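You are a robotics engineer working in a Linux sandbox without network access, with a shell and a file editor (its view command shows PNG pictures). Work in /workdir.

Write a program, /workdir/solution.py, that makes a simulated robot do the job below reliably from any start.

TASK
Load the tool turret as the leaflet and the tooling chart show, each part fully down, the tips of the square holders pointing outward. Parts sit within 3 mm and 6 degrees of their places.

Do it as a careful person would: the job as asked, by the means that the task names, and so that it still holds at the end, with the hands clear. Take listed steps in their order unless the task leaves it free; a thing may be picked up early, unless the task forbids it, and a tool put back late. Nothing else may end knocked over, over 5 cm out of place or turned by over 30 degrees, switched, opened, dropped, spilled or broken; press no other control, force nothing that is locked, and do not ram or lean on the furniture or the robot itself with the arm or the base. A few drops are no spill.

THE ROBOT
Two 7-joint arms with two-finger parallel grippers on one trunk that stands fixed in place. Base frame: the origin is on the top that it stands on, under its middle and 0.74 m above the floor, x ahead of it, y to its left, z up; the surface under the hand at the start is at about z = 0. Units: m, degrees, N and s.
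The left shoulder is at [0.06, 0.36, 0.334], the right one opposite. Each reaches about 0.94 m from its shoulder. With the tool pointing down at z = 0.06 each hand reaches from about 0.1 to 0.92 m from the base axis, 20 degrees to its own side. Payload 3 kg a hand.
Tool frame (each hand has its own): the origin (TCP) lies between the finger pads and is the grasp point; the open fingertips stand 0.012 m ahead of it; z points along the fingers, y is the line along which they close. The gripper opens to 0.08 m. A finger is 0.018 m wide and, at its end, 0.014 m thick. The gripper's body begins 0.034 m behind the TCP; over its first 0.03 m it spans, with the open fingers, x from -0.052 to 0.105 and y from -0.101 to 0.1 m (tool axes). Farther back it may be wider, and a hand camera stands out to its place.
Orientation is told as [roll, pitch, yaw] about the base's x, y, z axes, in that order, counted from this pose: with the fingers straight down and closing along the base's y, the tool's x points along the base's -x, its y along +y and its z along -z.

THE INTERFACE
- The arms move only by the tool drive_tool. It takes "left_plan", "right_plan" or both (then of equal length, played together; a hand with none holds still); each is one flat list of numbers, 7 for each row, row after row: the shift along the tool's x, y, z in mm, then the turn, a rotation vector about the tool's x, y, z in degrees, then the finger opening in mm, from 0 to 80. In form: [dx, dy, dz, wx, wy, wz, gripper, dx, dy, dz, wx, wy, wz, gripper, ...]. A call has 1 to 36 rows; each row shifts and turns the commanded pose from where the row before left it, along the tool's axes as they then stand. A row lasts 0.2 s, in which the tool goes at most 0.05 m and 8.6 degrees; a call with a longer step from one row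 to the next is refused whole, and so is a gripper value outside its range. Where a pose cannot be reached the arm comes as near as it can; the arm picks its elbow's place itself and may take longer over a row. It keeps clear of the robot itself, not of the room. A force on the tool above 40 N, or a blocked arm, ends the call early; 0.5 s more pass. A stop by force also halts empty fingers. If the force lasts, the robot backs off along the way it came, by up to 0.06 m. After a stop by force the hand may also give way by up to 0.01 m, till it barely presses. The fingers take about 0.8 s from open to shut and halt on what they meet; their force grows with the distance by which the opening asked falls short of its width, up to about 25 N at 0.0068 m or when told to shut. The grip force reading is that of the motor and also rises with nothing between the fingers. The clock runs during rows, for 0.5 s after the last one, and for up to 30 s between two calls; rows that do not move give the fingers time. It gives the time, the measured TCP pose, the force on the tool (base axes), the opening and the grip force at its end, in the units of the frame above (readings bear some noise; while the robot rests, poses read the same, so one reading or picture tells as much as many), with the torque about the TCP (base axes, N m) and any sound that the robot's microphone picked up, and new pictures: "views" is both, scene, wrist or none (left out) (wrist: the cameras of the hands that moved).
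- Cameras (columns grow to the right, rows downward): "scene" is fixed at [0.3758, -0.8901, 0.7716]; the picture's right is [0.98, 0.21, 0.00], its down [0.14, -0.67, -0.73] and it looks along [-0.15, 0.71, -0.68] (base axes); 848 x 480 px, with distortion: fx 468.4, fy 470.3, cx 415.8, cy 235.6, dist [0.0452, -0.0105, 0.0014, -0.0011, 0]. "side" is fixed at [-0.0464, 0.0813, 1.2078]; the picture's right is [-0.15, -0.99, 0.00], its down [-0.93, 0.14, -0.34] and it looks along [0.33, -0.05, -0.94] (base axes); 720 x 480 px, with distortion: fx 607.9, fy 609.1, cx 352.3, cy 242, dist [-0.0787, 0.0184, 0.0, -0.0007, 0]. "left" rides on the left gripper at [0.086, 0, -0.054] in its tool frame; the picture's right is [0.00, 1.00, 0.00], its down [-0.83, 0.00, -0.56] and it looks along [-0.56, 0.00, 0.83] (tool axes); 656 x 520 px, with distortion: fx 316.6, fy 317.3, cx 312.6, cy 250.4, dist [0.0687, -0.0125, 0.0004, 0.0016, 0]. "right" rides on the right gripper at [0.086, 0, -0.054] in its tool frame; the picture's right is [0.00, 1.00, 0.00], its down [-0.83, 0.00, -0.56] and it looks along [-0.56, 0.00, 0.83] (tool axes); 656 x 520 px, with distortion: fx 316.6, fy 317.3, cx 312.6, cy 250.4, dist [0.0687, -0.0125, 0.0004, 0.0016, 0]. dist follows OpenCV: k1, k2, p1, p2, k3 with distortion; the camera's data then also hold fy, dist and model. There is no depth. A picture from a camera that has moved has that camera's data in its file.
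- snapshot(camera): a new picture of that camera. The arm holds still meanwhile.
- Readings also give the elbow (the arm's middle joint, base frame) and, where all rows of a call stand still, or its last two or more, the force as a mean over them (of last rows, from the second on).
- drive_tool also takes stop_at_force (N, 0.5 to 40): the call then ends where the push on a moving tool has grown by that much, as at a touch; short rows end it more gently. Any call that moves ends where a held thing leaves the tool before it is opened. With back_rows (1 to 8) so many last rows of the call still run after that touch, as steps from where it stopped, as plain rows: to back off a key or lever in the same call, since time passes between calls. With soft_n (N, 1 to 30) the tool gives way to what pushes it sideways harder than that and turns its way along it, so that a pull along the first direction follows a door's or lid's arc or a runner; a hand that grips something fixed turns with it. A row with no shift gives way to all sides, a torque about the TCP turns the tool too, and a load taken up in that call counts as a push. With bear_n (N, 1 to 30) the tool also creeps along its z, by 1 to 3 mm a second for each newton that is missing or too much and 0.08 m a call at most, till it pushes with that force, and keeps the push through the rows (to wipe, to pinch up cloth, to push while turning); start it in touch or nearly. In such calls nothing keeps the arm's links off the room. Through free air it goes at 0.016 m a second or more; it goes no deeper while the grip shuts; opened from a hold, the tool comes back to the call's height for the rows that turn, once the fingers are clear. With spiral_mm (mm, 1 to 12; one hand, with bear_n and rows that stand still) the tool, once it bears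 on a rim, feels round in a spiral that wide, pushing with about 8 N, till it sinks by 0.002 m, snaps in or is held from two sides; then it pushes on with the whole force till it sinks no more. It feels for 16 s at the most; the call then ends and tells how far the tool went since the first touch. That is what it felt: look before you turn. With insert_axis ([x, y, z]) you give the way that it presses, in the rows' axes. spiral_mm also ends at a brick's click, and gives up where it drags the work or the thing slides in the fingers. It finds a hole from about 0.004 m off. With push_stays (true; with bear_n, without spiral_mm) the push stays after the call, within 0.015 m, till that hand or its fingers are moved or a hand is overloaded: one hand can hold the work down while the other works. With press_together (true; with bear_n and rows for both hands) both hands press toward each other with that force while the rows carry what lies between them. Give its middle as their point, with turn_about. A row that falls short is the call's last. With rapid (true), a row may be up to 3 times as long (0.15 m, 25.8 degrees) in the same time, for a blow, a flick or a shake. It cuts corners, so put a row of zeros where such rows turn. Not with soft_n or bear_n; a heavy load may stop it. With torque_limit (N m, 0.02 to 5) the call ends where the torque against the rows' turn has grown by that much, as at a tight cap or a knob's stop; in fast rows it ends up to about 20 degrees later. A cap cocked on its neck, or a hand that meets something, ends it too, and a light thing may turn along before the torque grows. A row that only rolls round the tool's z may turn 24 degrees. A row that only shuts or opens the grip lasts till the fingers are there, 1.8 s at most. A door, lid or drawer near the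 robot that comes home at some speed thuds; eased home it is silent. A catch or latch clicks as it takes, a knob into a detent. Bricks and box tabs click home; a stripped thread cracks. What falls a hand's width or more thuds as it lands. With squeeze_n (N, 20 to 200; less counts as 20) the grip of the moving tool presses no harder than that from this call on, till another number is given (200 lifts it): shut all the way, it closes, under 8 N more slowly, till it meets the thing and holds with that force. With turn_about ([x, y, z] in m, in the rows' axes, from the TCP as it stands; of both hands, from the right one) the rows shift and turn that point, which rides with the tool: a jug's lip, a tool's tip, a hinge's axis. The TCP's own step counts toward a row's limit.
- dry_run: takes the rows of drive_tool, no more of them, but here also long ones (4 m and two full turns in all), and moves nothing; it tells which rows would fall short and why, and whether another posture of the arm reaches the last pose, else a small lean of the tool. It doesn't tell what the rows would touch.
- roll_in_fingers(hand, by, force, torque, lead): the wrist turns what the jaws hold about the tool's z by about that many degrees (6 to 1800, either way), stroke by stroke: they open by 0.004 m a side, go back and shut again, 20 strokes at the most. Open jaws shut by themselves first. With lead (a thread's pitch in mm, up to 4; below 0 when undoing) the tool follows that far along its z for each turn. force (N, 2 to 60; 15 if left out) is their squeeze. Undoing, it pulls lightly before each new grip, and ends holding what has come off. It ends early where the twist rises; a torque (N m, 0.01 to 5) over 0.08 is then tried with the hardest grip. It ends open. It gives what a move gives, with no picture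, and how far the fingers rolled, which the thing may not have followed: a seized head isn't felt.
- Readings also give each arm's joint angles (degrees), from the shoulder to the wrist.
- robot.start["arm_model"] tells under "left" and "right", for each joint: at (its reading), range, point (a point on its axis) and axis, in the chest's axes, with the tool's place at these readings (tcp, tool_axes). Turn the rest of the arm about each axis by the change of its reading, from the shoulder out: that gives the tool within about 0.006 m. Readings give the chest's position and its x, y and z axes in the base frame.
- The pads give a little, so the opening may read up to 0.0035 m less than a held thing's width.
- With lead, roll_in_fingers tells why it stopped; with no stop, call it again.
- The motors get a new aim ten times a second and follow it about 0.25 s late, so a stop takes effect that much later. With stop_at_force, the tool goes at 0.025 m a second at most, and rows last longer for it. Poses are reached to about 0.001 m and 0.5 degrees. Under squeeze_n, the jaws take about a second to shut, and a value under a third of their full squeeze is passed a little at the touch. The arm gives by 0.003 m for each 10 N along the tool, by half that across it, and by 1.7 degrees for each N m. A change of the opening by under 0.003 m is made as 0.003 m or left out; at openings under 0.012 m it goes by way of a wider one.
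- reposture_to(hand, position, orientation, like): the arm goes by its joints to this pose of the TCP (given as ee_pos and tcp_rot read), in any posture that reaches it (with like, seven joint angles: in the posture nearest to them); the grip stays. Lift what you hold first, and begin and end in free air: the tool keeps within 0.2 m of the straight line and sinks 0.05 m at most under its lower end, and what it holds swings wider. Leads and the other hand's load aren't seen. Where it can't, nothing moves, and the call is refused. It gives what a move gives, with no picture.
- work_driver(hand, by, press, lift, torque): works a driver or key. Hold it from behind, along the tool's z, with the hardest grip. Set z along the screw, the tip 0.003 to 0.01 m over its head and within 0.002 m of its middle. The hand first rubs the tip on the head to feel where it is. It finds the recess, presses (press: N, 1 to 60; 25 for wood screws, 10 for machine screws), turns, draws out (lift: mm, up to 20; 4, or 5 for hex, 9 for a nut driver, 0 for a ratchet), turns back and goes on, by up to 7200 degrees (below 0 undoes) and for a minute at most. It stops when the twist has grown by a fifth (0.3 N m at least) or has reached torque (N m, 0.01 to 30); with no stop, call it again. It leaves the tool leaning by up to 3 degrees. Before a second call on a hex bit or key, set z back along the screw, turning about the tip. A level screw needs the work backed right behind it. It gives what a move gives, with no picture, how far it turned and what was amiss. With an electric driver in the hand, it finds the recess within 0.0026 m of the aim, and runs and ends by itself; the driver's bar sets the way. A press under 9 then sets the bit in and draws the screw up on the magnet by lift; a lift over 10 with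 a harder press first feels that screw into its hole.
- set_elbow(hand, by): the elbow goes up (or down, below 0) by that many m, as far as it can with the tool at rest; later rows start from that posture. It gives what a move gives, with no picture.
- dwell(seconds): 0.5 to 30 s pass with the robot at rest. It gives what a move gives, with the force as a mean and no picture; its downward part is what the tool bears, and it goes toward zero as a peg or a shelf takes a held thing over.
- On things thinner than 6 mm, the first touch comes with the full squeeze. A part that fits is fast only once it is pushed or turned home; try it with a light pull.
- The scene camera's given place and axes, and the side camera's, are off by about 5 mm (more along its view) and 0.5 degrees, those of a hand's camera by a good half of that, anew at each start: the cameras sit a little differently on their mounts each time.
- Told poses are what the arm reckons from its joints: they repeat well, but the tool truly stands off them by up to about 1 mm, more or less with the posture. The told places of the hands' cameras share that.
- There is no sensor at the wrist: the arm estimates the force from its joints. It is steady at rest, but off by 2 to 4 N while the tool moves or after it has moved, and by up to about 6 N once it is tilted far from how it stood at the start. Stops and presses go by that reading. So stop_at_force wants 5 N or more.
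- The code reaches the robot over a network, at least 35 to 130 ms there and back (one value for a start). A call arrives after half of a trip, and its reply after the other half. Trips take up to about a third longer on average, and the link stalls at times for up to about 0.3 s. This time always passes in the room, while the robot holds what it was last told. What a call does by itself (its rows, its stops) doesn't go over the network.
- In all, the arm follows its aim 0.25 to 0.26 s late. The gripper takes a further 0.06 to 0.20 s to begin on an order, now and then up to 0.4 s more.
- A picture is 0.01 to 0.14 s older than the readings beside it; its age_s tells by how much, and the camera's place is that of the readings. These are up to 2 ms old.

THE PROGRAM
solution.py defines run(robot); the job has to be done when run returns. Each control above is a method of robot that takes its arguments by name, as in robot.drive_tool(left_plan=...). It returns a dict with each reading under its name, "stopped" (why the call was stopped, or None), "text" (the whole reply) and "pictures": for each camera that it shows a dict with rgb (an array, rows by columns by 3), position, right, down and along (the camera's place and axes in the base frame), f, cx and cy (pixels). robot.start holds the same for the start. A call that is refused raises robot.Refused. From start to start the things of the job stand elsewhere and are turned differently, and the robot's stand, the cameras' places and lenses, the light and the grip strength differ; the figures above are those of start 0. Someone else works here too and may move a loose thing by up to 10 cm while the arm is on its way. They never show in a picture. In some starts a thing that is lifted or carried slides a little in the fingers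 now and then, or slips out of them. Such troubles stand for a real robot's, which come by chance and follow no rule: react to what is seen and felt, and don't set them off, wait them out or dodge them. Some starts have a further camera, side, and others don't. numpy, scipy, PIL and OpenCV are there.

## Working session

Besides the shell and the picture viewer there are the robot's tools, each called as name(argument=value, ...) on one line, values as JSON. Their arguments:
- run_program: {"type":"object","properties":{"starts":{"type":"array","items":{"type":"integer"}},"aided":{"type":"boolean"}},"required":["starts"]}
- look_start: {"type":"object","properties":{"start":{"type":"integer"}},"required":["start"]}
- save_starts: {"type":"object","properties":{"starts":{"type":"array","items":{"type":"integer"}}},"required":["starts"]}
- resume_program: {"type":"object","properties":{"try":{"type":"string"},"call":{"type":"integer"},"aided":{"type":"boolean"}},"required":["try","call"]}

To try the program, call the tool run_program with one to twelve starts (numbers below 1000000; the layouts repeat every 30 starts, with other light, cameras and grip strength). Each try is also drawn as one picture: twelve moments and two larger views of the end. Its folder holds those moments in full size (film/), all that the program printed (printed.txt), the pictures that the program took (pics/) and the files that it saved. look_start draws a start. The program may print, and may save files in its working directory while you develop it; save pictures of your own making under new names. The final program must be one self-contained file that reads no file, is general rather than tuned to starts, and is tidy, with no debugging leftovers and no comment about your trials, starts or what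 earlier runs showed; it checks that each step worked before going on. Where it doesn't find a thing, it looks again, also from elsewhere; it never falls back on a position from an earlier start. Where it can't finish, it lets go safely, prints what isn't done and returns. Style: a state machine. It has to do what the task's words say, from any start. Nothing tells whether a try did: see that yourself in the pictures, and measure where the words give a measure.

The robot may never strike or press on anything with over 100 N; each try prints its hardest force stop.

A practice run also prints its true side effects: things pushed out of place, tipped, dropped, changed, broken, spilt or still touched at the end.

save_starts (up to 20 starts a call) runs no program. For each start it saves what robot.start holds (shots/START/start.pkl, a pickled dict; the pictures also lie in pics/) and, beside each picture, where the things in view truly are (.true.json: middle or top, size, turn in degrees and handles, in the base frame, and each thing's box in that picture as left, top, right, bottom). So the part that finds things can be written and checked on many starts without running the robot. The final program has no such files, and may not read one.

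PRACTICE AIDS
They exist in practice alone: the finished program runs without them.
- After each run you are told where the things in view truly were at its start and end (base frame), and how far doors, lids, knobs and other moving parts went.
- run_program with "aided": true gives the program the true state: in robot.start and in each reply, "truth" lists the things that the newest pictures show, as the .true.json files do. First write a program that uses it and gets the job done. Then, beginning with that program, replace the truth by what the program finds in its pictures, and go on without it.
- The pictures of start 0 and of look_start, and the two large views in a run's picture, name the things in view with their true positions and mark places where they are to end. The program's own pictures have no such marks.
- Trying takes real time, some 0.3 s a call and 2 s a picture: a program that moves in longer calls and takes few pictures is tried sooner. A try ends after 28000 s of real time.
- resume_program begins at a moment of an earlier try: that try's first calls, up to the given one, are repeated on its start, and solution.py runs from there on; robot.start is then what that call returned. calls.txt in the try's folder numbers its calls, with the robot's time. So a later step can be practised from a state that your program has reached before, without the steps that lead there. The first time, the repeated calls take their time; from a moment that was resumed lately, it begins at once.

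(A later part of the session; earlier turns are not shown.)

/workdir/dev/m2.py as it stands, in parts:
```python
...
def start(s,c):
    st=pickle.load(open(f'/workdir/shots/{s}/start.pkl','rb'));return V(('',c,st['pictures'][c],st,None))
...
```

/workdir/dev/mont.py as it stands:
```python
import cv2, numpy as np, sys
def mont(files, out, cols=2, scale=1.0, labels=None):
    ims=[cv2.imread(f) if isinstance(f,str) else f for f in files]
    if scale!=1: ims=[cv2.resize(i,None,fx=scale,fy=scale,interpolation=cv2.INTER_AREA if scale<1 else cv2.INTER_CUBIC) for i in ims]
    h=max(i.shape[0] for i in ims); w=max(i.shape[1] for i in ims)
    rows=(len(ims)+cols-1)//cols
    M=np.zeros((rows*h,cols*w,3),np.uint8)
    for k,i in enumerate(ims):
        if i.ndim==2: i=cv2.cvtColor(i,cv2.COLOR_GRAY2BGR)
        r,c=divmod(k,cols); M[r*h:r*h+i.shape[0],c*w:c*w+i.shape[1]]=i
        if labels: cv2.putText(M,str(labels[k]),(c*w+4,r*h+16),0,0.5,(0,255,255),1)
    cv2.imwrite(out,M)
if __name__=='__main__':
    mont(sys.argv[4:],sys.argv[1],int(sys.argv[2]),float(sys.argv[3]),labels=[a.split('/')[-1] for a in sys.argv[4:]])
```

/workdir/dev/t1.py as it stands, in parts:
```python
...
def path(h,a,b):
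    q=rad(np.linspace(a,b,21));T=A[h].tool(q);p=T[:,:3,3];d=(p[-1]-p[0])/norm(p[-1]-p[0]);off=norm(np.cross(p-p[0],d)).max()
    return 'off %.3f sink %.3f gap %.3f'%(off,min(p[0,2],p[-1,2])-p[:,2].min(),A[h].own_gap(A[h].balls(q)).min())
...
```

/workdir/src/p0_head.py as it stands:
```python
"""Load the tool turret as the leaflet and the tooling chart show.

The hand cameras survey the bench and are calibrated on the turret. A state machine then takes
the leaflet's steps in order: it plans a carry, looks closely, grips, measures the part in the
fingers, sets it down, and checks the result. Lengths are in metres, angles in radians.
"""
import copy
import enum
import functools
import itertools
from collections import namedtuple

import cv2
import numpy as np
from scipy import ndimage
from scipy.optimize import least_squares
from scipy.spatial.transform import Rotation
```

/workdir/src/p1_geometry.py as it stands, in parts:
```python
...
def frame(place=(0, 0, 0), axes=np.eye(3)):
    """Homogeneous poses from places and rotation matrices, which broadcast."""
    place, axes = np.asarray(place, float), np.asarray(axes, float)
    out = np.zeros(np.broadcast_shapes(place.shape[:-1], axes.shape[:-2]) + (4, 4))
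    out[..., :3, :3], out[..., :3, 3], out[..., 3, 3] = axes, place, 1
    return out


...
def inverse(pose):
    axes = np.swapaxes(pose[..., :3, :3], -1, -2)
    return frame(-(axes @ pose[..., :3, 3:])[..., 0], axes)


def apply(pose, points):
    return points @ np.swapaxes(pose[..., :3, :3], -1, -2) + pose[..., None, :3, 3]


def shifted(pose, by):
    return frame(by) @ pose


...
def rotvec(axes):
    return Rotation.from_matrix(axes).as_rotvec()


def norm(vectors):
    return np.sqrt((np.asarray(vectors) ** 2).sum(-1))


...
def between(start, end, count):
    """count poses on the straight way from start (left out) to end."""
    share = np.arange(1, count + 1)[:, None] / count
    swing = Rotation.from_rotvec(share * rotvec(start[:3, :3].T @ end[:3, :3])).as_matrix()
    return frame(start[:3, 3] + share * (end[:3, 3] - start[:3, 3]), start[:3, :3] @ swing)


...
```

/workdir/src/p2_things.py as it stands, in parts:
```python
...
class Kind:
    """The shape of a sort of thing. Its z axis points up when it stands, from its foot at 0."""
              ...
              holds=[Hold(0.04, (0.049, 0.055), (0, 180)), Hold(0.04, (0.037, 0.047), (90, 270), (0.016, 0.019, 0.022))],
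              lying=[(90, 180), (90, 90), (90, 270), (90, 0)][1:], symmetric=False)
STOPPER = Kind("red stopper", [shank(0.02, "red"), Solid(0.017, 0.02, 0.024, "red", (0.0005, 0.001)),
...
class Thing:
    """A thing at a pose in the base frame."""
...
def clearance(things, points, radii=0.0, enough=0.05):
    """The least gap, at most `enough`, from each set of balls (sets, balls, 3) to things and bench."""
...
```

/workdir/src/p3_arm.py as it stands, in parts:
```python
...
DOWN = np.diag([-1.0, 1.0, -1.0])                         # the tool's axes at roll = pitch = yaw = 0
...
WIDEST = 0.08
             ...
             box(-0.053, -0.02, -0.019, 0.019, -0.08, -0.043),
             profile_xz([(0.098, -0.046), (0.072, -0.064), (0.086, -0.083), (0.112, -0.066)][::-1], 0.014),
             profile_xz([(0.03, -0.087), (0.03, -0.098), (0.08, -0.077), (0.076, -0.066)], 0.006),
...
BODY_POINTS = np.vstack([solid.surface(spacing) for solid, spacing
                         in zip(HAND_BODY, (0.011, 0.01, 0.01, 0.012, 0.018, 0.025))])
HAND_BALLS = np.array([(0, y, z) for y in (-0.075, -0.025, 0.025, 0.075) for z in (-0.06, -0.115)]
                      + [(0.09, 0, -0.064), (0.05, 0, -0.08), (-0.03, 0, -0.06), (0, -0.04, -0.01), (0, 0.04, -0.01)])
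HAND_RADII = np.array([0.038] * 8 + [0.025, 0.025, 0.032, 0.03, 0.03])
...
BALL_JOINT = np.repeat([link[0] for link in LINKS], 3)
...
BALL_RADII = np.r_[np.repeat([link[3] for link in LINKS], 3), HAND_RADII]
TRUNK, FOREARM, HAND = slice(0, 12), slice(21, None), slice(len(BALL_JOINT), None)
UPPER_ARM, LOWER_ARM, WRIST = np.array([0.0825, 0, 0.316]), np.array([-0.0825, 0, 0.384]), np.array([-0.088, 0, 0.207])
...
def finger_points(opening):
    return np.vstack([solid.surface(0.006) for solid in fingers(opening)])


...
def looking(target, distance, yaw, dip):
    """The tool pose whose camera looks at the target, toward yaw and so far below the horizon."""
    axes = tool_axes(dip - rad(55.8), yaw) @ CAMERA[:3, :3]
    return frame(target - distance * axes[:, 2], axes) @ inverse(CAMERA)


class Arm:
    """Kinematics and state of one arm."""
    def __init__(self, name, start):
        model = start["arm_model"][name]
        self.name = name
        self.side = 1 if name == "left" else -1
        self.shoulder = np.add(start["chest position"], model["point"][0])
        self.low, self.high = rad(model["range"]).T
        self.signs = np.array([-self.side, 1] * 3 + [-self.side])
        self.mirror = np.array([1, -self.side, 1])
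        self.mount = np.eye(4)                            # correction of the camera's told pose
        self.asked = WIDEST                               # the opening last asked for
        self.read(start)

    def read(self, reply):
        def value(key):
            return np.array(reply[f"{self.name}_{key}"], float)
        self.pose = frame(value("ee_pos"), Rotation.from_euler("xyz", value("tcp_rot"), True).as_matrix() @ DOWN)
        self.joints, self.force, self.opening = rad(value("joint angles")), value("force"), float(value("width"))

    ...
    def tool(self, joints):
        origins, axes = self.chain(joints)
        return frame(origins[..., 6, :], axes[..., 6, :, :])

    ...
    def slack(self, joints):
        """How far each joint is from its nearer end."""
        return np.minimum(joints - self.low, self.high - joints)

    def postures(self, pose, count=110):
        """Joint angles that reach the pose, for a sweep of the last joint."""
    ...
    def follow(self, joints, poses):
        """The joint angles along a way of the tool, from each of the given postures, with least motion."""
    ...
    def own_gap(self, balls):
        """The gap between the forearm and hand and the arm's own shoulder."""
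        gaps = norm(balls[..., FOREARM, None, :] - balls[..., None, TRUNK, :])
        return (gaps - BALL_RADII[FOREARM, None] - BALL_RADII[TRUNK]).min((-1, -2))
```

```bash
cd /workdir; cat solution.py; ls view | head -80; ls runs/006_start0 runs/006_start0/pics | head -80; cat dev/survey.py
```

```text
import sys; sys.path.insert(0,'/workdir/dev')
from lib1 import *
def st(k): a=np.pi+(k-1)*np.pi/4; return np.array([.3402+.086*np.cos(a),.0004+.086*np.sin(a)])
def run(robot):
    b=Bot1(robot)
    home={'left':[0.42,0.45,0.36],'right':[0.42,-0.45,0.36]}
    b.post('right',home['right'],rpy(0,0,0));b.post('left',home['left'],rpy(0,0,0))
    def show(names):
        r=robot.snapshot(camera='side')
        for t in r['truth']:
            if t['name'] in names and np.hypot(t['centre'][0]-.34,t['centre'][1])<.13: print('   TRUE',t['name'],t['centre'],t['yaw'],t['tilt'],t['foot_top_z'])
    jobs=[('right','square tool holder',None,0.052,-10,0,1,0,0.054-0.032,40),
          ('left','blanking stopper',(.386,.254),0.038,0,0,8,-45,0.054-0.02,20),
          ('left','round tool holder',(.475,.374),0.056,0,0,5,0,0.054-0.032,39),
          ('right','round tool holder',(.463,-.157),0.056,0,0,4,-45,0.054-0.032,39),
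          ('left','round tool holder',(.187,.09),0.056,-60,0,7,-90,0.054-0.032,39),
          ('left','reducing sleeve',(.419,.176),0.036,0,0,5,0,0.09-0.026,28),
          ('right','reamer',(.315,-.4),0.075,90,0,5,0,0.1-0.03,13),
          ('left','boring bar',(.332,.441),0.075,-74,0,4,-45,0.09-0.03,14),
          ('right','stock stop',(.217,-.474),0.06,-30,25,7,None,0.09-0.03,32),
          ('left','twist drill',(.279,.426),0.1,-74,15,None,None,0,12)]
    for h,name,xy,z,yaw,tilt,k,yaw2,bottom,w in jobs:
        print('=====',name)
        o='left' if h=='right' else 'right';sg=1 if h=='left' else -1
        if xy is None: xy=np.array([.295,-.329])-0.012*np.array([np.cos(np.radians(-10)),np.sin(np.radians(-10))])
        p=np.r_[xy,z];R=rpy(0,tilt,yaw)
        if name=='twist drill': R=Rot.from_euler('y',15,degrees=True).as_matrix()@rpy(0,0,0)
        b.move(h,b.pose(h)[0],b.pose(h)[1],g=min(80,w+30))
        if not b.post(h,p+[0,0,0.085],R): continue
        b.snap(h,'hover '+name)
        b.move(h,p,R,step=0.02);b.snap(h,'at '+name)
        r=b.move(h,p,R,g=0,squeeze_n=30);b.last=robot.dwell(seconds=0.5);print('grip',b.last[h+'_width'],b.last[h+'_finger_force'],b.last[h+'_force'])
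        b.move(h,p+[0,0,0.085],R,step=0.02);b.last=robot.dwell(seconds=1);print('lifted',b.last[h+'_width'],b.last[h+'_force'])
        b.snap(h,'held '+name)
        P=np.array([0.40,0.06*sg,0.30])
        b.post(h,P,rpy(0,tilt,-90*sg) if not tilt else rpy(0,tilt,0))
        b.post(o,*lookat(P-[0,0,z/2-0.01],0.19 if not tilt else 0.24,90*sg,3));b.snap(o,'side '+name)
        if not tilt:
            b.post(o,*lookat(P-[0,0,z/2-0.01],0.3,90*sg,3));b.post(h,P,rpy(0,0,0));b.post(o,*lookat(P-[0,0,z/2-0.01],0.24,90*sg,-10));b.snap(o,'side2 '+name)
        b.post(o,home[o],rpy(0,0,0))
        if k is None: break
        base=0.004 if name in('reamer','boring bar') else 0
        R2=rpy(0,tilt,yaw2 if yaw2 is not None else 90)
        if name.startswith('square'): R2=rpy(0,0,180) 
        seat=np.r_[st(k),bottom+z-base]
        if not b.post(h,seat+[0,0,0.055],R2): continue
        b.snap(h,'over '+name)
        b.move(h,seat+[0,0,0.04],R2)
        r=b.move(h,seat-[0,0,0.012],R2,step=0.005,stop_at_force=10)
        print('tcp z',b.pose(h)[0][2],'bottom',b.pose(h)[0][2]-z+base)
        if b.pose(h)[0][2]-seat[2]>0.012:
            b.last=robot.drive_tool(**{h+'_plan':[0,0,0,0,0,0,0]*2},bear_n=10,spiral_mm=4,insert_axis=[float(x) for x in R2.T@[0,0,-1]]);print(b.last['text'][:400]);print('tcp',b.pose(h)[0]-seat,'bottom',b.pose(h)[0][2]-z+base)
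        b.snap(h,'in '+name)
        b.move(h,*b.pose(h),g=w+12);b.move(h,b.pose(h)[0]+[0,0,0.08],R2,step=0.03);b.snap(h,'done '+name);show([name])
        b.post(h,[0.4,0.1*sg,0.3],rpy(0,0,0));b.post(h,home[h],rpy(0,0,0))
    b.save()
a.png
b.png
hand.png
held.png
m0.png
m1.png
m2.png
m3.png
part.png
side.png
runs/006_start0:
calls.txt
film
film.png
log.pkl
pics
printed.txt
solution.py

runs/006_start0/pics:
000_left.json
000_left.png
000_right.json
000_right.png
000_scene.json
000_scene.png
000_side.json
000_side.png
006_right.json
006_right.png
008_right.json
008_right.png
014_right.json
014_right.png
018_left.json
018_left.png
022_left.json
022_left.png
028_left.json
028_left.png
030_left.json
030_left.png
036_left.json
036_left.png
040_right.json
040_right.png
045_right.json
045_right.png
049_left.json
049_left.png
052_left.json
052_left.png
056_left.json
056_left.png
057_side.json
057_side.png
063_left.json
063_left.png
065_left.json
065_left.png
071_left.json
071_left.png
075_right.json
075_right.png
080_right.json
080_right.png
084_left.json
084_left.png
087_left.json
087_left.png
091_left.json
091_left.png
092_side.json
092_side.png
098_right.json
098_right.png
100_right.json
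100_right.png
106_right.json
106_right.png
110_left.json
110_left.png
115_left.json
115_left.png
118_right.json
118_right.png
122_right.json
122_right.png
125_right.json
125_right.png
import pickle, json, glob, numpy as np, cv2
for s in range(30):
    st=pickle.load(open(f'shots/{s}/start.pkl','rb'))
    print(s, st['left_ee_pos'], st['right_ee_pos'], st['left_tcp_rot'], st['right_tcp_rot'], st['chest position'], {c:(np.round(p['position'],2).tolist(), p['rgb'].shape[:2], round(p['f'])) for c,p in st['pictures'].items() if c in('scene','side')}, {c:(p['rgb'].shape[:2],round(p['f'])) for c,p in st['pictures'].items() if c in('left','right')})
```

View /workdir/start0/pics/000_scene.png

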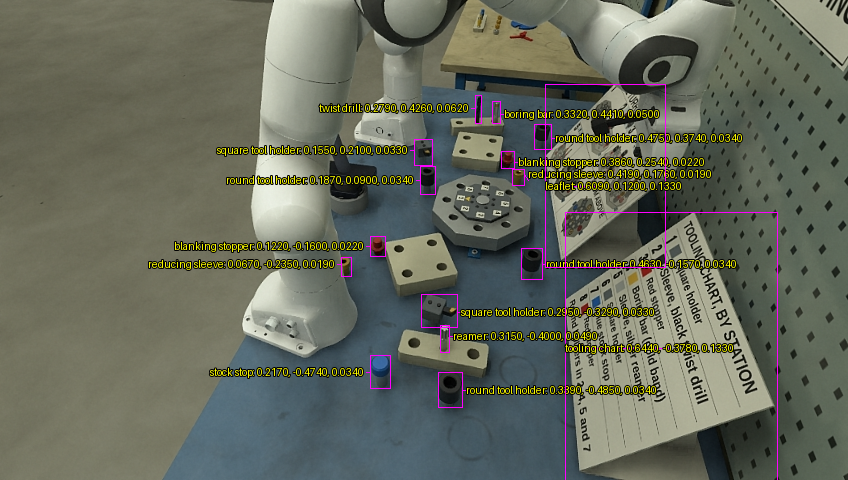

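```bash
cd /workdir; python - <<'E'
import re
s=open('src/p3_arm.py').read()
s=s.replace("(0.112, -0.066)][::-1], 0.014)","(0.112, -0.066)], 0.014)")
open('src/p3_arm.py','w').write(s)
s=open('src/p2_things.py').read()
s=s.replace("lying=[(90, 180), (90, 90), (90, 270), (90, 0)][1:], symmetric=False)","lying=[(90, 90), (90, 180), (90, 270)], symmetric=False)")
open('src/p2_things.py','w').write(s)
E
python dev/t1.py | head -8; head -20 runs/006_start0/calls.txt | cut -c1-250; cat runs/006_start0/pics/006_right.json; python -c "
import pickle
L=pickle.load(open('runs/006_start0/log.pkl','rb'))
print([l[0] for l in L]); print(L[0][4][:3]); print(L[0][3].keys())"
```

```text
[[ 0.    -0.    -0.002 -0.   ]
 [ 0.    -0.    -0.     0.   ]
 [ 0.002 -0.     0.    -0.   ]
 [ 0.     0.     0.     0.   ]] 1034 356 [[ 0.    -0.827 -0.562  0.086]
 [ 1.     0.     0.     0.   ]
 [ 0.    -0.562  0.827 -0.054]
 [ 0.     0.     0.     1.   ]]
[-0.023] [-0.016] [-0.012] [-0.005] [-0.027] [-0.022] [-0.007] [-0.006] [-0.007] [-0.006] [-0.004] [-0.01] [-0.015] [-0.005] [-0.001] 
1 2.2 s reposture_to
2 4.0 s reposture_to
3 4.9 s drive_tool
4 9.1 s reposture_to
5 9.2 s snapshot
6 10.8 s drive_tool
7 10.8 s snapshot
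8 12.3 s drive_tool
9 13.3 s dwell
10 14.9 s drive_tool
11 16.4 s dwell
12 16.5 s snapshot
13 20.4 s reposture_to
14 20.4 s snapshot
15 21.8 s reposture_to
16 23.4 s reposture_to
17 23.4 s snapshot
18 26.9 s reposture_to
19 28.1 s drive_tool
20 30.0 s reposture_to
{"position": [0.1978, -0.3116, 0.1916], "right": [0.1714, 0.9852, 0.0001], "down": [0.8145, -0.1417, 0.5627], "along": [0.5544, -0.0963, -0.8267], "f": 316.6, "cx": 312.6, "cy": 250.4, "fy": 317.3, "dist": [0.0687, -0.0125, 0.0004, 0.0016, 0], "model": "radial", "age_s": 0.037}['hover square tool holder', 'at square tool holder', 'held square tool holder', 'side square tool holder', 'side2 square tool holder', 'hover blanking stopper', 'at blanking stopper', 'held blanking stopper', 'side blanking stopper', 'side2 blanking stopper', 'over blanking stopper', 'in blanking stopper', 'done blanking stopper', 'hover round tool holder', 'at round tool holder', 'held round tool holder', 'side round tool holder', 'side2 round tool holder', 'over round tool holder', 'in round tool holder', 'done round tool holder', 'hover round tool holder', 'at round tool holder', 'held round tool holder', 'side round tool holder', 'side2 round tool holder', 'over round tool holder', 'in round tool holder', 'done round tool holder', 'hover round tool holder', 'at round tool holder', 'held round tool holder', 'side round tool holder', 'side2 round tool holder', 'over round tool holder', 'in round tool holder', 'done round tool holder', 'hover reducing sleeve', 'at reducing sleeve', 'held reducing sleeve', 'side reducing sleeve', 'side2 reducing sleeve', 'over reducing sleeve', 'in reducing sleeve', 'done reducing sleeve', 'hover stock stop', 'at stock stop', 'held stock stop', 'side stock stop', 'hover twist drill', 'at twist drill', 'held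 twist drill', 'side twist drill']
[{'name': 'round tool holder', 'centre': [0.475, 0.374, 0.034], 'size': [0.039, 0.039, 0.068], 'yaw': 93.0, 'tilt': 0, 'foot_top_z': [0.0, 0.068]}, {'name': 'round tool holder', 'centre': [0.187, 0.09, 0.034], 'size': [0.039, 0.039, 0.068], 'yaw': -27.0, 'tilt': 0, 'foot_top_z': [0.0, 0.068]}, {'name': 'round tool holder', 'centre': [0.339, -0.485, 0.034], 'size': [0.039, 0.039, 0.068], 'yaw': -4.0, 'tilt': 0, 'foot_top_z': [0.0, 0.068]}]
dict_keys(['stopped', 'text', 'clock', 'left_ee_pos', 'left_tcp_rot', 'left_force', 'left_wrist_torque', 'left_width', 'left_finger_force', 'left_joint angles', 'left_elbow', 'right_ee_pos', 'right_tcp_rot', 'right_force', 'right_wrist_torque', 'right_width', 'right_finger_force', 'right_joint angles', 'right_elbow', 'chest position', 'chest axes', 'truth'])
```

```bash
cd /workdir; python - <<'E'
import pickle,sys,cv2
sys.path.insert(0,'dev')
from mont import mont
L=pickle.load(open('runs/006_start0/log.pkl','rb'))
sel=[l for l in L if l[0] in('hover blanking stopper','held blanking stopper','over blanking stopper','hover reducing sleeve','over reducing sleeve','done reducing sleeve')]
mont([l[2]['rgb'][:,:,::-1] for l in sel],'view/a.png',3,1.0,[l[0] for l in sel])
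E
```

```text
(no output)
```

View /workdir/view/a.png

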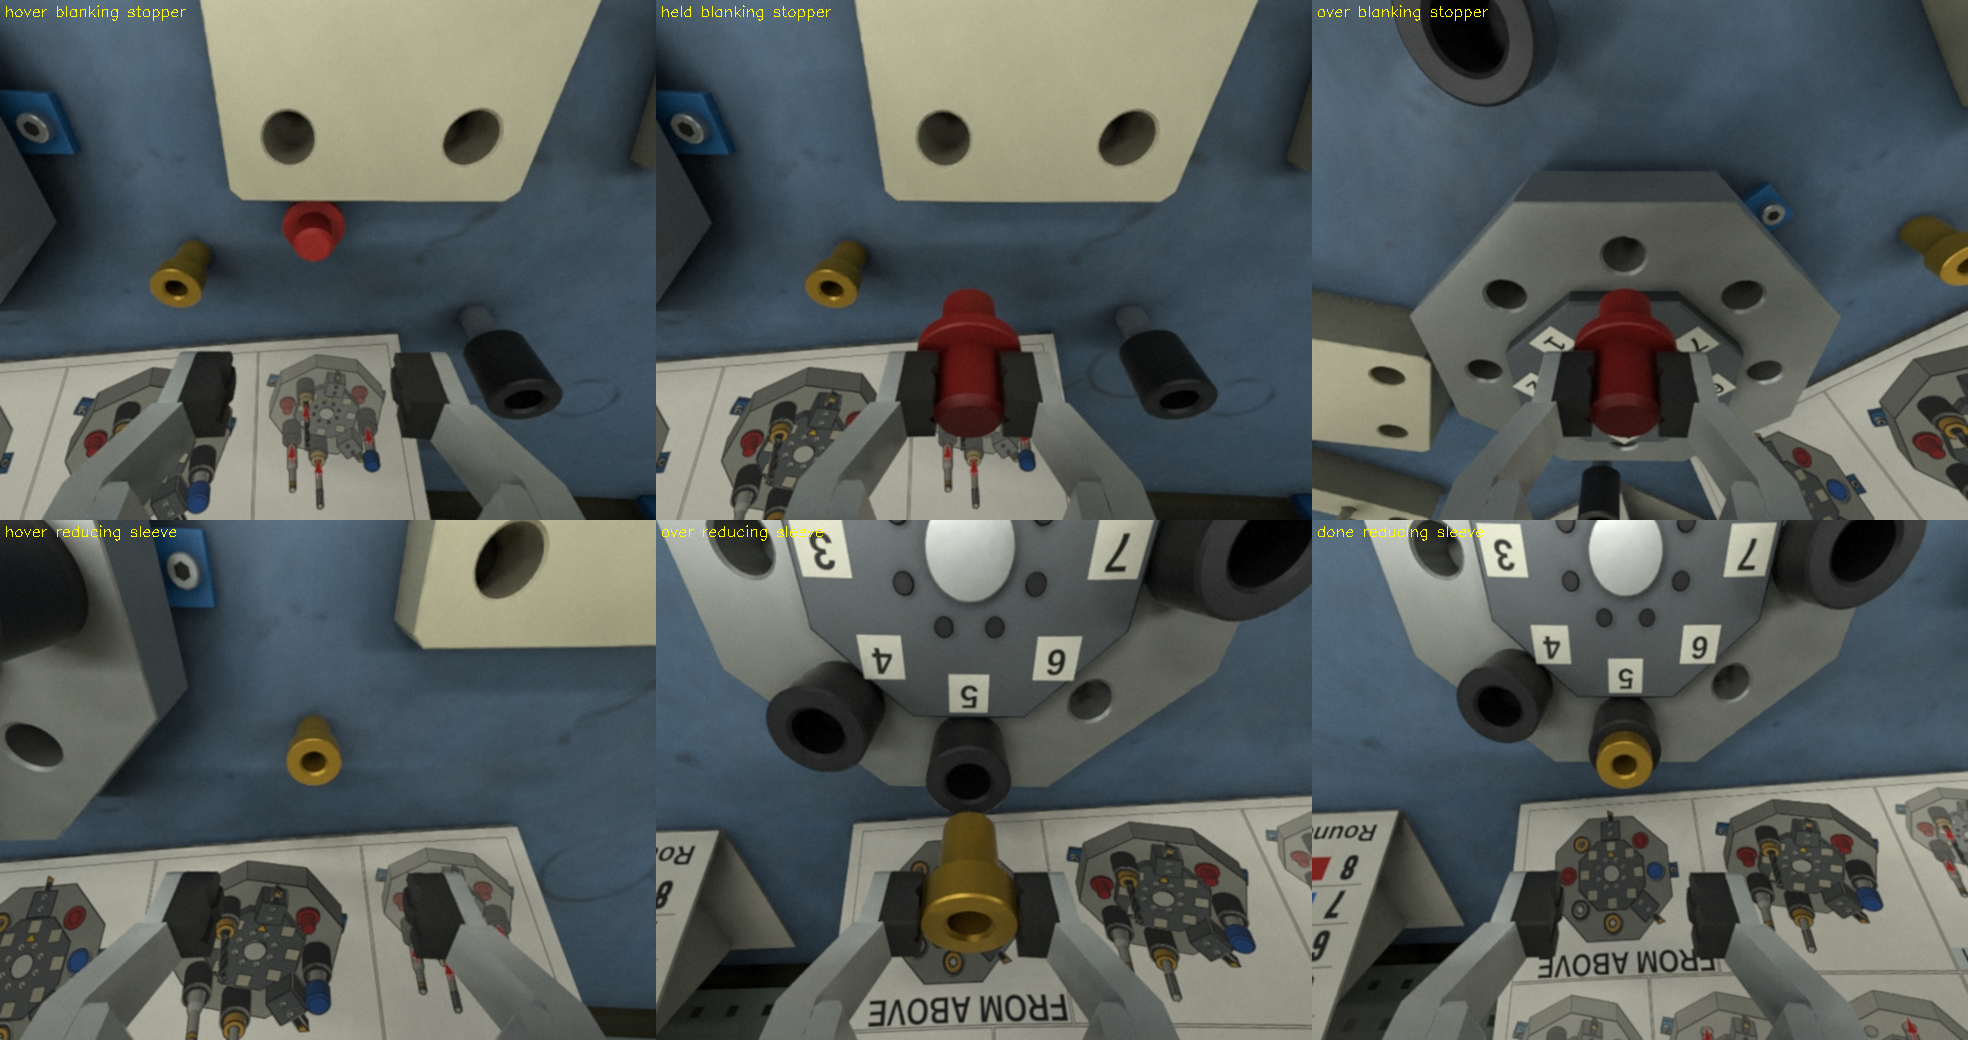

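```bash
cd /workdir; cat > src/p5_motion.py <<'E'


# ------------------------------------------------------------------------------------ motion

HOME = rad([-12, -33, -2, 146, -1, 67, -13])
PARK = rad([-65, -30, 0, 135, 0, 75, -13])
JOINT_WEIGHTS = np.array([1, 1, 0.8, 0.8, 0.4, 0.4, 0.25])
TRAVEL_GAP, LINK_GAP = 0.018, 0.012


class Trouble(Exception):
    """A step did not go as planned."""


class Rig:
    """The robot, what it knows to be around it, and the moves that keep clear of that."""

    def __init__(self, robot):
        self.robot = robot
        self.arms = [Arm(name, robot.start) for name in ("left", "right")]
        self.things = [Thing(MAST, np.eye(4))] + [Thing(FOOT, frame(arm.shoulder * (1, 1, 0))) for arm in self.arms]
        self.chance = np.random.default_rng(0)

    def other(self, arm):
        return self.arms[arm is self.arms[0]]

    def command(self, control, **arguments):
        """Runs a control and tells why it was stopped, if it was."""
        reply = getattr(self.robot, control)(**arguments)
        for arm in self.arms:
            arm.read(reply)
        return reply["stopped"]

    def drive(self, arm, goal, step=0.03, **options):
        """Takes the tool straight to the goal, and tells why it was stopped, if it was."""
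        offset = inverse(arm.pose) @ goal
        count = int(max(norm(offset[:3, 3]) / step, norm(rotvec(offset[:3, :3])) / rad(6))) + 1
        way = np.concatenate([arm.pose[None], between(arm.pose, goal, count)])
        steps = inverse(way[:-1]) @ way[1:]
        rows = np.c_[steps[:, :3, 3] * 1000, np.degrees(rotvec(steps[:, :3, :3])), np.full(count, arm.asked * 1000)]
        for first in range(0, count, 36):
            stopped = self.command("drive_tool", **{f"{arm.name}_plan": rows[first:first + 36].ravel().tolist()}, **options)
            if stopped:
                return stopped
        return None

    def glide(self, arm, goal, step=0.03, **options):
        """A straight move that has to arrive."""
        stopped = self.drive(arm, goal, step, **options)
        if stopped or norm(arm.pose[:3, 3] - goal[:3, 3]) > 0.004:
            raise Trouble(f"the {arm.name} hand fell short ({stopped or 'out of reach'})")

    def set_fingers(self, arm, opening):
        arm.asked = min(opening, WIDEST)
        self.command("drive_tool", **{f"{arm.name}_plan": [0.0] * 6 + [arm.asked * 1000]})

    def link_room(self, arm, joints, things, other_joints):
        """By how much the links in each posture are farther from everything than they must be."""
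        balls, others = arm.balls(joints), self.other(arm).balls(other_joints)
        apart = (norm(balls[:, 6:, None] - others) - BALL_RADII[6:, None] - BALL_RADII).min((1, 2))
        clear = clearance(things, balls[:, MOVING_LINKS], BALL_RADII[MOVING_LINKS], 0.08)
        return np.min([clear - LINK_GAP, apart - 0.02, arm.own_gap(balls) + 0.002], 0)

    def room(self, arm, joints):
        """The same for the whole arm, with its fingers and its load, when it travels."""
        points = [BODY_POINTS, finger_points(round(arm.opening, 3))]
        if arm.load:
            points.append(apply(arm.load.pose, arm.load.kind.surface))
        clear = clearance(self.things, apply(arm.tool(joints), np.vstack(points)[::2]), enough=TRAVEL_GAP + 0.01)
        return np.minimum(clear - TRAVEL_GAP, self.link_room(arm, joints, self.things, self.other(arm).joints))

    def route(self, arm, goal, shunned):
        """Postures that lead to the goal on free straight joint moves: a lazily checked road map."""
        nodes = np.array([arm.joints, goal])
        least = np.minimum(self.room(arm, nodes) - 0.003, 0)
        verdicts = {}

        def free(i, j):
            if (i, j) not in verdicts:
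                share = np.linspace(0, 1, int(norm((nodes[i] - nodes[j]) * JOINT_WEIGHTS) / 0.035) + 3)
                limit = sum(least[k] * np.clip(1 - abs(share - at) * len(share) / 6, 0, 1)
                            for k, at in ((i, 0), (j, 1)) if k < 2)
                way = nodes[i] + share[:, None] * (nodes[j] - nodes[i])
                verdicts[i, j] = (not any(norm(way - joints).min() < 0.1 for joints in shunned)
                                  and all((self.room(arm, way[k::3]) >= (limit + 0 * share)[k::3]).all() for k in range(3)))
            return verdicts[i, j]

        raised = [arm.follow(joints, between(pose, shifted(pose, 0.18 * Z), 6))[1::2]
                  for joints, pose in zip(nodes, arm.tool(nodes))]
        fresh = np.vstack(raised + [HOME, PARK])
        for spread in (0.2, 0.3, 0.4, 0.5, 0.7):
            fresh = fresh[(arm.slack(fresh).min(1) > rad(3)) & (self.room(arm, fresh) > 0)]
            nodes = np.vstack([nodes, fresh])
            costs = norm((nodes[:, None] - nodes) * JOINT_WEIGHTS) + 0.3
            for _ in range(60):
                for (i, j), verdict in verdicts.items():
                    costs[i, j] = costs[j, i] = costs[i, j] * verdict
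                before = dijkstra(costs, indices=1, return_predecessors=True)[1]
                path = [0]
                while before[path[-1]] >= 0:
                    path.append(before[path[-1]])
                if path[-1] != 1:
                    break
                if all(free(*sorted(pair)) for pair in zip(path, path[1:])):
                    return nodes[path[1:]]
            mix = self.chance.dirichlet([0.5] * 3, 24) @ np.array([nodes[0], goal, HOME])
            fresh = mix + self.chance.normal(0, spread, mix.shape)
        raise Trouble(f"no free way for the {arm.name} arm")

    def legs(self, arm, start, end):
        """Splits a joint move into legs on which the tool goes nearly straight."""
        places = arm.tool(np.linspace(start, end, 9))[:, :3, 3]
        bulge = norm(places - np.linspace(places[0], places[-1], 9)).max()
        sag = min(places[0, 2], places[-1, 2]) - places[:, 2].min()
        if bulge < 0.09 and sag < 0.025 and abs(end - start).max() < rad(110):
            return [end]
        return self.legs(arm, start, (start + end) / 2) + self.legs(arm, (start + end) / 2, end)

    def travel(self, arm, goal):
        """Takes the arm to a posture through free air."""
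        shunned = []
        for _ in range(5):
            path = [arm.joints, *self.route(arm, goal, shunned)]
            for joints in [leg for pair in zip(path, path[1:]) for leg in self.legs(arm, *pair)]:
                if not self.hop(arm, joints):
                    shunned.append((arm.joints + joints) / 2)
                    break
                if abs(arm.joints - joints).max() > rad(20):
                    break
            else:
                return
        raise Trouble(f"the {arm.name} arm does not get to its posture")

    def hop(self, arm, joints):
        """One leg of a travel, by the joints or else straight; tells whether the robot took it."""
        pose = arm.tool(joints)
        angles = Rotation.from_matrix(pose[:3, :3] @ DOWN).as_euler("xyz", True)
        try:
            stopped = self.command("reposture_to", hand=arm.name, position=pose[:3, 3].tolist(),
                                   orientation=angles.tolist(), like=np.degrees(joints).tolist())
        except self.robot.Refused:
            way = arm.follow(arm.joints, between(arm.pose, pose, 24))
            if arm.slack(way).min() < rad(1) or self.room(arm, way).min() < -0.006:
                return False
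            stopped = self.drive(arm, pose)
        if stopped:
            raise Trouble(f"the {arm.name} arm was stopped ({stopped})")
        return True

    def strain(self, arm, joints):
        """A cost for postures near the joints' ends or far from the natural one."""
        return (2 * np.exp(-arm.slack(joints) / 0.12).sum(-1) + 0.25 * norm((joints - HOME) * JOINT_WEIGHTS)
                + 0.15 * joints[..., 2] ** 2 + 0.1 * joints[..., 4] ** 2)

    def posture_for(self, arm, pose):
        """A free posture with the tool at that pose, and its cost; or None."""
        joints = arm.postures(pose)
        if not len(joints) or clearance(self.things, apply(pose, HAND_BALLS)[None], HAND_RADII)[0] < 0.015:
            return None
        room = self.link_room(arm, joints, self.things, PARK)
        costs = self.strain(arm, joints) + 0.2 * norm((joints - arm.joints) * JOINT_WEIGHTS) + np.exp(-room / 0.015)
        best = np.argmin(np.where(room > 0.004, costs, np.inf))
        return (joints[best], costs[best]) if room[best] > 0.004 else None

    def park(self, arm):
        if abs(arm.joints - PARK).max() > rad(20):
            self.travel(arm, PARK)
E
python - <<'E'
s=open('/workdir/src/p3_arm.py').read()
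s=s.replace("TRUNK, FOREARM, HAND = slice(0, 12), slice(21, None), slice(len(BALL_JOINT), None)","TRUNK, FOREARM, MOVING_LINKS = slice(0, 12), slice(21, None), slice(6, len(BALL_JOINT))")
s=s.replace("""        self.asked = WIDEST                               # the opening last asked for
""","""        self.asked = WIDEST                               # the opening last asked for
        self.load = None                                  # the part in the fingers, in the tool frame
""")
open('/workdir/src/p3_arm.py','w').write(s)
s=open('/workdir/src/p0_head.py').read()
s=s.replace("from scipy.spatial.transform","from scipy.sparse.csgraph import dijkstra\nfrom scipy.spatial.transform")
open('/workdir/src/p0_head.py','w').write(s)
E
cat > dev/hook.py <<'E'
"""Recorder proxy for development runs."""
import pickle, time, numpy as np
class Rec:
    def __init__(s,robot):
        s._r=robot; s.start=robot.start; s.Refused=robot.Refused; s.log=[('start',{},s._slim(robot.start),0,0)]; s.n=0; s.t0=time.time()
    def _slim(s,r):
        r=dict(r)
        if 'pictures' in r: r['pictures']={c:{k:v for k,v in p.items() if k!='rgb'} for c,p in r['pictures'].items()}
        return r
    def __getattr__(s,name):
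        f=getattr(s._r,name)
        def call(**kw):
            t=time.time()
            try: r=f(**kw)
            except s.Refused as e:
                s.log.append((name,kw,str(e),t-s.t0,time.time()-t)); raise
            s.log.append((name,kw,s._slim(r),t-s.t0,time.time()-t)); return r
        return call
    def save(s): pickle.dump(s.log,open('rec.pkl','wb'))
E
cat > dev/build.py <<'E'
import sys,glob
def source(extra=None, upto=None):
    fs=sorted(glob.glob('/workdir/src/p*.py'))
    if upto: fs=[f for f in fs if any(u in f for u in upto)]
    s=''.join(open(f).read() for f in fs)
    return s+(open(extra).read() if extra else '')
HOOK='''

_run = run
def run(robot):
    import sys; sys.path.insert(0,'/workdir/dev')
    from hook import Rec
    r=Rec(robot)
    try: _run(r)
    finally: r.save()
'''
if __name__=='__main__':
    a=sys.argv[1:]
    s=source(a[1] if len(a)>1 else None)
    if a and a[0]=='dev': s+=HOOK
    open('/workdir/solution.py','w').write(s); print(len(s.splitlines()),'lines')
E
cat > dev/x_survey.py <<'E'

UNKNOWN = Kind("all that may stand on the bench", [box(0.17, 0.8, -1, 1, 0, 0.27), box(-0.1, 0.2, -1, 1, 0, 0.13), box(0.76, 0.9, -1, 1, 0, 0.9)], symmetric=False)
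# camera place x, y (right arm mirrored), z, yaw, dip
SURVEY = [(0.30, 0.72, 0.44, 0, 88), (0.18, 0.6, 0.44, 35, 88), (0.34, 0.40, 0.46, 0, 90), (0.22, 0.2, 0.42, -40, 88), (0.33, 0.06, 0.46, 0, 90),(0.2, -0.03, 0.42, -20, 80)]
def survey_pose(arm, x,y,z,yaw,dip):
    return looking(np.array([x,y*arm.side,z]),0,rad(yaw*arm.side),rad(dip))
def run(robot):
    rig=Rig(robot)
    for arm in rig.arms:
        rig.glide(arm, shifted(arm.pose, Z*max(0.001,0.34-arm.pose[2,3])))
    rig.things.append(Thing(UNKNOWN,np.eye(4)))
    rig.park(rig.arms[1])
    for arm in rig.arms:
        for v in SURVEY[::-1]:
            f=rig.posture_for(arm,survey_pose(arm,*v))
            if f is None: print('no posture',v); continue
            rig.travel(arm,f[0]); robot.snapshot(camera=arm.name)
        rig.park(arm)
E
cat > dev/fake.py <<'E'
"""Kinematic stand-in for the robot, for planner tests."""
import pickle, numpy as np
class Fake:
    class Refused(Exception): pass
    def __init__(s,S,G):
        s.G=G; s.start=pickle.load(open(f'/workdir/shots/{S}/start.pkl','rb')); s.state={k:v for k,v in s.start.items() if k!='pictures'}
        s.arms={h:G['Arm'](h,s.start) for h in('left','right')}; s.calls=[]
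    def _set(s,h,q):
        G=s.G;a=s.arms[h];T=a.tool(q);s.state[h+'_joint angles']=np.degrees(q);s.state[h+'_ee_pos']=T[:3,3]
        s.state[h+'_tcp_rot']=G['Rotation'].from_matrix(T[:3,:3]@G['DOWN']).as_euler('xyz',True);a.read(s.state);return dict(s.state,stopped=None)
    def reposture_to(s,hand,position,orientation,like):
        s.calls.append(('post',hand,np.round(like).astype(int)));return s._set(hand,np.radians(like))
    def drive_tool(s,left_plan=None,right_plan=None,**kw):
        h='left' if left_plan else 'right';rows=np.reshape(left_plan or right_plan,(-1,7));a=s.arms[h];T=a.pose;P=[]
        for r in rows: T=T@s.G['twist'](np.r_[r[:3]/1000,np.radians(r[3:6])]);P.append(T)
        s.state[h+'_width']=rows[-1,6]/1000;s.calls.append(('drive',h,len(rows)));return s._set(h,a.follow(a.joints,P)[-1])
    def snapshot(s,camera): s.calls.append(('snap',camera))
E
cat > dev/t2.py <<'E'
import sys,time;sys.path.insert(0,'/workdir/dev')
from build import source
from fake import Fake
exec(source('/workdir/dev/x_survey.py'))
np.set_printoptions(precision=3,suppress=True,linewidth=170)
for S in range(30):
    t=time.time();f=Fake(S,globals());run(f);print(S,len(f.calls),round(time.time()-t,1))
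    if S==0:
        for c in f.calls: print(c)
        print(f.arms['left'].tool(PARK),f.arms['right'].tool(PARK))
E
python dev/t2.py 2>&1 | head -90
```

```text
0 31 0.4
('drive', 'left', 1)
('drive', 'right', 3)
('post', 'right', array([-22,  -8,   2, 117,  -1,  71,   7]))
('post', 'right', array([-65, -30,   0, 135,   0,  75, -13]))
('post', 'left', array([ 27,  -6,  30, 122,  17,  83,  32]))
('snap', 'left')
('post', 'left', array([ 33,  -4,   1, 117,  19,  96,  32]))
('snap', 'left')
('post', 'left', array([ 24, -29,  17, 145,   6,  96,  -4]))
('snap', 'left')
('post', 'left', array([ -3, -18,  -2, 131,  -3, 101,  -4]))
('snap', 'left')
('post', 'left', array([-17, -27, -32, 137, -18,  99,  -4]))
('snap', 'left')
('post', 'left', array([-43,  -2,   0, 117, -21,  89, -37]))
('snap', 'left')
('post', 'left', array([-65, -30,   0, 135,   0,  75, -13]))
('post', 'right', array([-19, -18,  15, 129,   9,  79,   9]))
('post', 'right', array([ 27,  -6,  30, 122,  17,  83,  32]))
('snap', 'right')
('post', 'right', array([ 33,  -4,   1, 117,  19,  96,  32]))
('snap', 'right')
('post', 'right', array([ 24, -29,  17, 145,   6,  96,  -4]))
('snap', 'right')
('post', 'right', array([ -3, -18,  -2, 131,  -3, 101,  -4]))
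('snap', 'right')
('post', 'right', array([-17, -27, -32, 137, -18,  99,  -4]))
('snap', 'right')
('post', 'right', array([-43,  -2,   0, 117, -21,  89, -37]))
('snap', 'right')
('post', 'right', array([-65, -30,   0, 135,   0,  75, -13]))
[[-0.616 -0.788  0.     0.226]
 [-0.788  0.616  0.     0.717]
 [ 0.    -0.    -1.     0.422]
 [ 0.     0.     0.     1.   ]] [[-0.616  0.788  0.     0.226]
 [ 0.788  0.616 -0.    -0.717]
 [ 0.     0.    -1.     0.422]
 [ 0.     0.     0.     1.   ]]
1 32 0.4
2 30 0.4
3 31 0.4
4 31 0.3
5 32 0.4
6 32 0.3
7 31 0.3
8 31 0.3
9 31 0.4
10 31 0.4
11 30 0.4
12 30 0.4
13 30 0.4
14 31 0.4
15 31 0.4
16 30 0.4
17 32 0.4
18 32 0.4
19 32 0.4
20 31 0.4
21 32 0.4
22 30 0.3
23 31 0.4
24 30 0.3
25 32 0.4
26 30 0.4
27 32 0.4
28 32 0.4
29 31 0.4
```

```bash
cd /workdir; python dev/build.py dev dev/x_survey.py
```

```text
682 lines
```

run_program(starts=[3,15], aided=true)

```text
start 3: the program ran to its end; ended at 36 s after 31 calls; force stops 0; side effects: none; picture: runs/007_start3/film.png
truly, at the start (base frame, m): round tool holder middle [0.111, 0.163, 0.034], turned 104.0 degrees; round tool holder middle [0.163, 0.063, 0.034], turned -106.0 degrees; round tool holder middle [0.13, -0.452, 0.034], turned 92.0 degrees; round tool holder middle [0.457, -0.545, 0.034], turned 59.0 degrees; square tool holder middle [0.542, 0.189, 0.033], turned -134.0 degrees; square tool holder middle [0.174, -0.168, 0.033], turned 155.0 degrees; blanking stopper middle [0.206, 0.072, 0.022], turned -26.0 degrees; blanking stopper middle [0.421, -0.413, 0.022], turned 102.0 degrees; reducing sleeve middle [0.454, 0.198, 0.019], turned -85.0 degrees; reducing sleeve middle [0.407, -0.252, 0.019], turned 110.0 degrees; twist drill middle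 [0.368, 0.321, 0.062], turned -94.0 degrees; reamer middle [0.334, -0.51, 0.049], turned -90.0 degrees; boring bar middle [0.423, 0.317, 0.05], turned -94.0 degrees; stock stop middle [0.166, -0.27, 0.014], turned -48.0 degrees; leaflet middle [0.622, -0.08, 0.133], turned -93.0 degrees; tooling chart middle [0.628, -0.552, 0.133], turned -78.0 degrees
truly, at the end (base frame, m): round tool holder middle [0.111, 0.163, 0.034], turned 104.0 degrees; round tool holder middle [0.163, 0.063, 0.034], turned -106.0 degrees; round tool holder middle [0.13, -0.452, 0.034], turned 92.0 degrees; round tool holder middle [0.457, -0.545, 0.034], turned 59.0 degrees; square tool holder middle [0.542, 0.189, 0.033], turned -134.0 degrees; square tool holder middle [0.174, -0.168, 0.033], turned 155.0 degrees; blanking stopper middle [0.206, 0.072, 0.022], turned -26.0 degrees; blanking stopper middle [0.421, -0.413, 0.022], turned 102.0 degrees; reducing sleeve middle [0.454, 0.198, 0.019], turned -85.0 degrees; reducing sleeve middle [0.407, -0.252, 0.019], turned 110.0 degrees; twist drill middle [0.368, 0.321, 0.062], turned -94.0 degrees; reamer middle [0.334, -0.51, 0.049], turned -90.0 degrees; boring bar middle [0.423, 0.317, 0.05], turned -94.0 degrees; stock stop middle [0.166, -0.27, 0.014], turned -48.0 degrees

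start 15: the program ran to its end; ended at 37 s after 31 calls; force stops 0; side effects: none; picture: runs/007_start15/film.png
truly, at the start (base frame, m): round tool holder middle [0.106, 0.181, 0.034], turned 166.0 degrees; round tool holder middle [0.327, 0.174, 0.02], turned 12.0 degrees; round tool holder middle [0.211, -0.525, 0.034], turned -149.0 degrees; round tool holder middle [0.126, -0.207, 0.034], turned -31.0 degrees; square tool holder middle [0.45, 0.248, 0.033], turned -164.0 degrees; square tool holder middle [0.14, 0.009, 0.033], turned -95.0 degrees; blanking stopper middle [0.223, 0.085, 0.022], turned 37.0 degrees; blanking stopper middle [0.197, -0.322, 0.022], turned 169.0 degrees; reducing sleeve middle [0.187, 0.408, 0.019], turned -62.0 degrees; reducing sleeve middle [0.486, -0.074, 0.019], turned 100.0 degrees; twist drill middle [0.321, 0.438, 0.062], turned -112.0 degrees; reamer middle [0.299, -0.396, 0.049], turned -95.0 degrees; boring bar middle [0.372, 0.417, 0.05], turned -112.0 degrees; stock stop middle [0.373, -0.469, 0.034], turned 160.0 degrees; leaflet middle [0.63, 0.128, 0.133], turned -94.0 degrees; tooling chart middle [0.604, -0.411, 0.133], turned -82.0 degrees
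truly, at the end (base frame, m): round tool holder middle [0.106, 0.181, 0.034], turned 166.0 degrees; round tool holder middle [0.327, 0.174, 0.02], turned 12.0 degrees; round tool holder middle [0.211, -0.525, 0.034], turned -149.0 degrees; round tool holder middle [0.126, -0.207, 0.034], turned -31.0 degrees; square tool holder middle [0.45, 0.248, 0.033], turned -164.0 degrees; square tool holder middle [0.14, 0.009, 0.033], turned -95.0 degrees; blanking stopper middle [0.223, 0.085, 0.022], turned 37.0 degrees; blanking stopper middle [0.197, -0.322, 0.022], turned 169.0 degrees; reducing sleeve middle [0.187, 0.408, 0.019], turned -62.0 degrees; reducing sleeve middle [0.486, -0.074, 0.019], turned 100.0 degrees; twist drill middle [0.321, 0.438, 0.062], turned -112.0 degrees; reamer middle [0.299, -0.396, 0.049], turned -95.0 degrees; boring bar middle [0.372, 0.417, 0.05], turned -112.0 degrees; stock stop middle [0.373, -0.469, 0.034], turned 160.0 degrees
```

```bash
ls /workdir/runs
```

```text
002_start1
004_start0
005_start0
006_start0
007_start15
007_start3
```

```bash
cd /workdir; python dev/mont.py view/a.png 4 0.75 $(ls runs/007_start3/pics/*.png | grep -v 000_); python - <<'E'
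import pickle,numpy as np
L=pickle.load(open('/workdir/runs/007_start3/rec.pkl','rb'))
prev=L[0][2]
for n,kw,r,t,dt in L[1:]:
    if n=='reposture_to' and not isinstance(r,str):
        h=kw['hand'];q=np.array(r[h+'_joint angles']);q0=np.array(prev[h+'_joint angles'])
        print(h,np.round(q-kw['like'],1),'dq',np.round(abs(q-q0)).astype(int),'T',round(r['clock']-prev['clock'],2),'real',round(dt,1))
    else: print(n,round(dt,1), r if isinstance(r,str) else '')
    if n!='snapshot' and not isinstance(r,str): prev=r
E
```

```text
drive_tool 0.9 
drive_tool 0.9 
right [ 0.8  0.  -0.7  0.  -0.2 -0.2  0.2] dq [32 22  0 18  0  4  6] T 2.5 real 2.0
right [ 0.4 -0.3 -0.3  0.2  0.  -0.1  0.3] dq [33 23  1 19  0  4  6] T 1.6 real 1.1
left [ 1.4 -0.  -1.3  0.1 -0.  -0.1  0.2] dq [ 6  5 25  4 17 21  6] T 1.7 real 1.6
snapshot 1.2 
left [-3.1  0.   2.9 -0.   0.2  0.1 -0.3] dq [ 1  2 24  5  2 13  0] T 1.6 real 1.1
snapshot 0.9 
left [ 0.1  0.1 -0.1  0.   0.1 -0.  -0.1] dq [ 6 25 12 27 13  0 36] T 1.8 real 1.2
snapshot 1.5 
left [ 0.2  0.2 -0.3 -0.2  0.   0.2  0.2] dq [28 11 19 14 10  6  0] T 1.7 real 0.9
snapshot 1.0 
left [-1.1  0.2  0.8 -0.   0.4 -0.2 -0.6] dq [15  9 29  7 14  2  1] T 1.8 real 1.0
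snapshot 1.3 
left [ 3.2  0.2 -3.1 -0.3  0.1  0.4  0.1] dq [21 26 28 20  4  9 32] T 1.8 real 1.3
snapshot 1.5 
left [ 0.2 -0.  -0.2 -0.1 -0.2  0.   0.4] dq [26 28  3 18 21 15 25] T 1.7 real 1.0
right [ 0.6 -0.1 -0.6  0.2 -0.1 -0.3 -0.1] dq [46 12 15  6  9  4 22] T 2.8 real 1.8
right [-1.1 -0.   0.9 -0.   0.1  0.1 -0.1] dq [44 12 17  7  9  4 22] T 2.8 real 1.6
snapshot 1.4 
right [-2.4  0.1  2.2 -0.1  0.1  0.2 -0.4] dq [ 5  2 27  5  2 13  0] T 1.8 real 1.3
snapshot 0.9 
right [ 0.3 -0.2 -0.4  0.2 -0.  -0.2 -0.1] dq [ 6 25 13 28 13  0 36] T 1.8 real 0.9
snapshot 1.1 
right [ 0.3 -0.  -0.3  0.1  0.  -0.1 -0.1] dq [28 11 18 14 10  6  0] T 2.4 real 1.5
snapshot 1.6 
right [-1.   0.4  0.8 -0.1  0.3 -0.1 -0.6] dq [15  9 29  6 14  2  0] T 2.4 real 1.2
snapshot 1.0 
right [ 3.   0.1 -2.9 -0.1  0.1  0.1  0.1] dq [22 25 28 20  3 10 32] T 1.8 real 1.3
snapshot 1.2 
right [ 0.3 -0.1 -0.2  0.  -0.2 -0.1  0.3] dq [25 28  3 18 21 14 25] T 1.6 real 1.2
```

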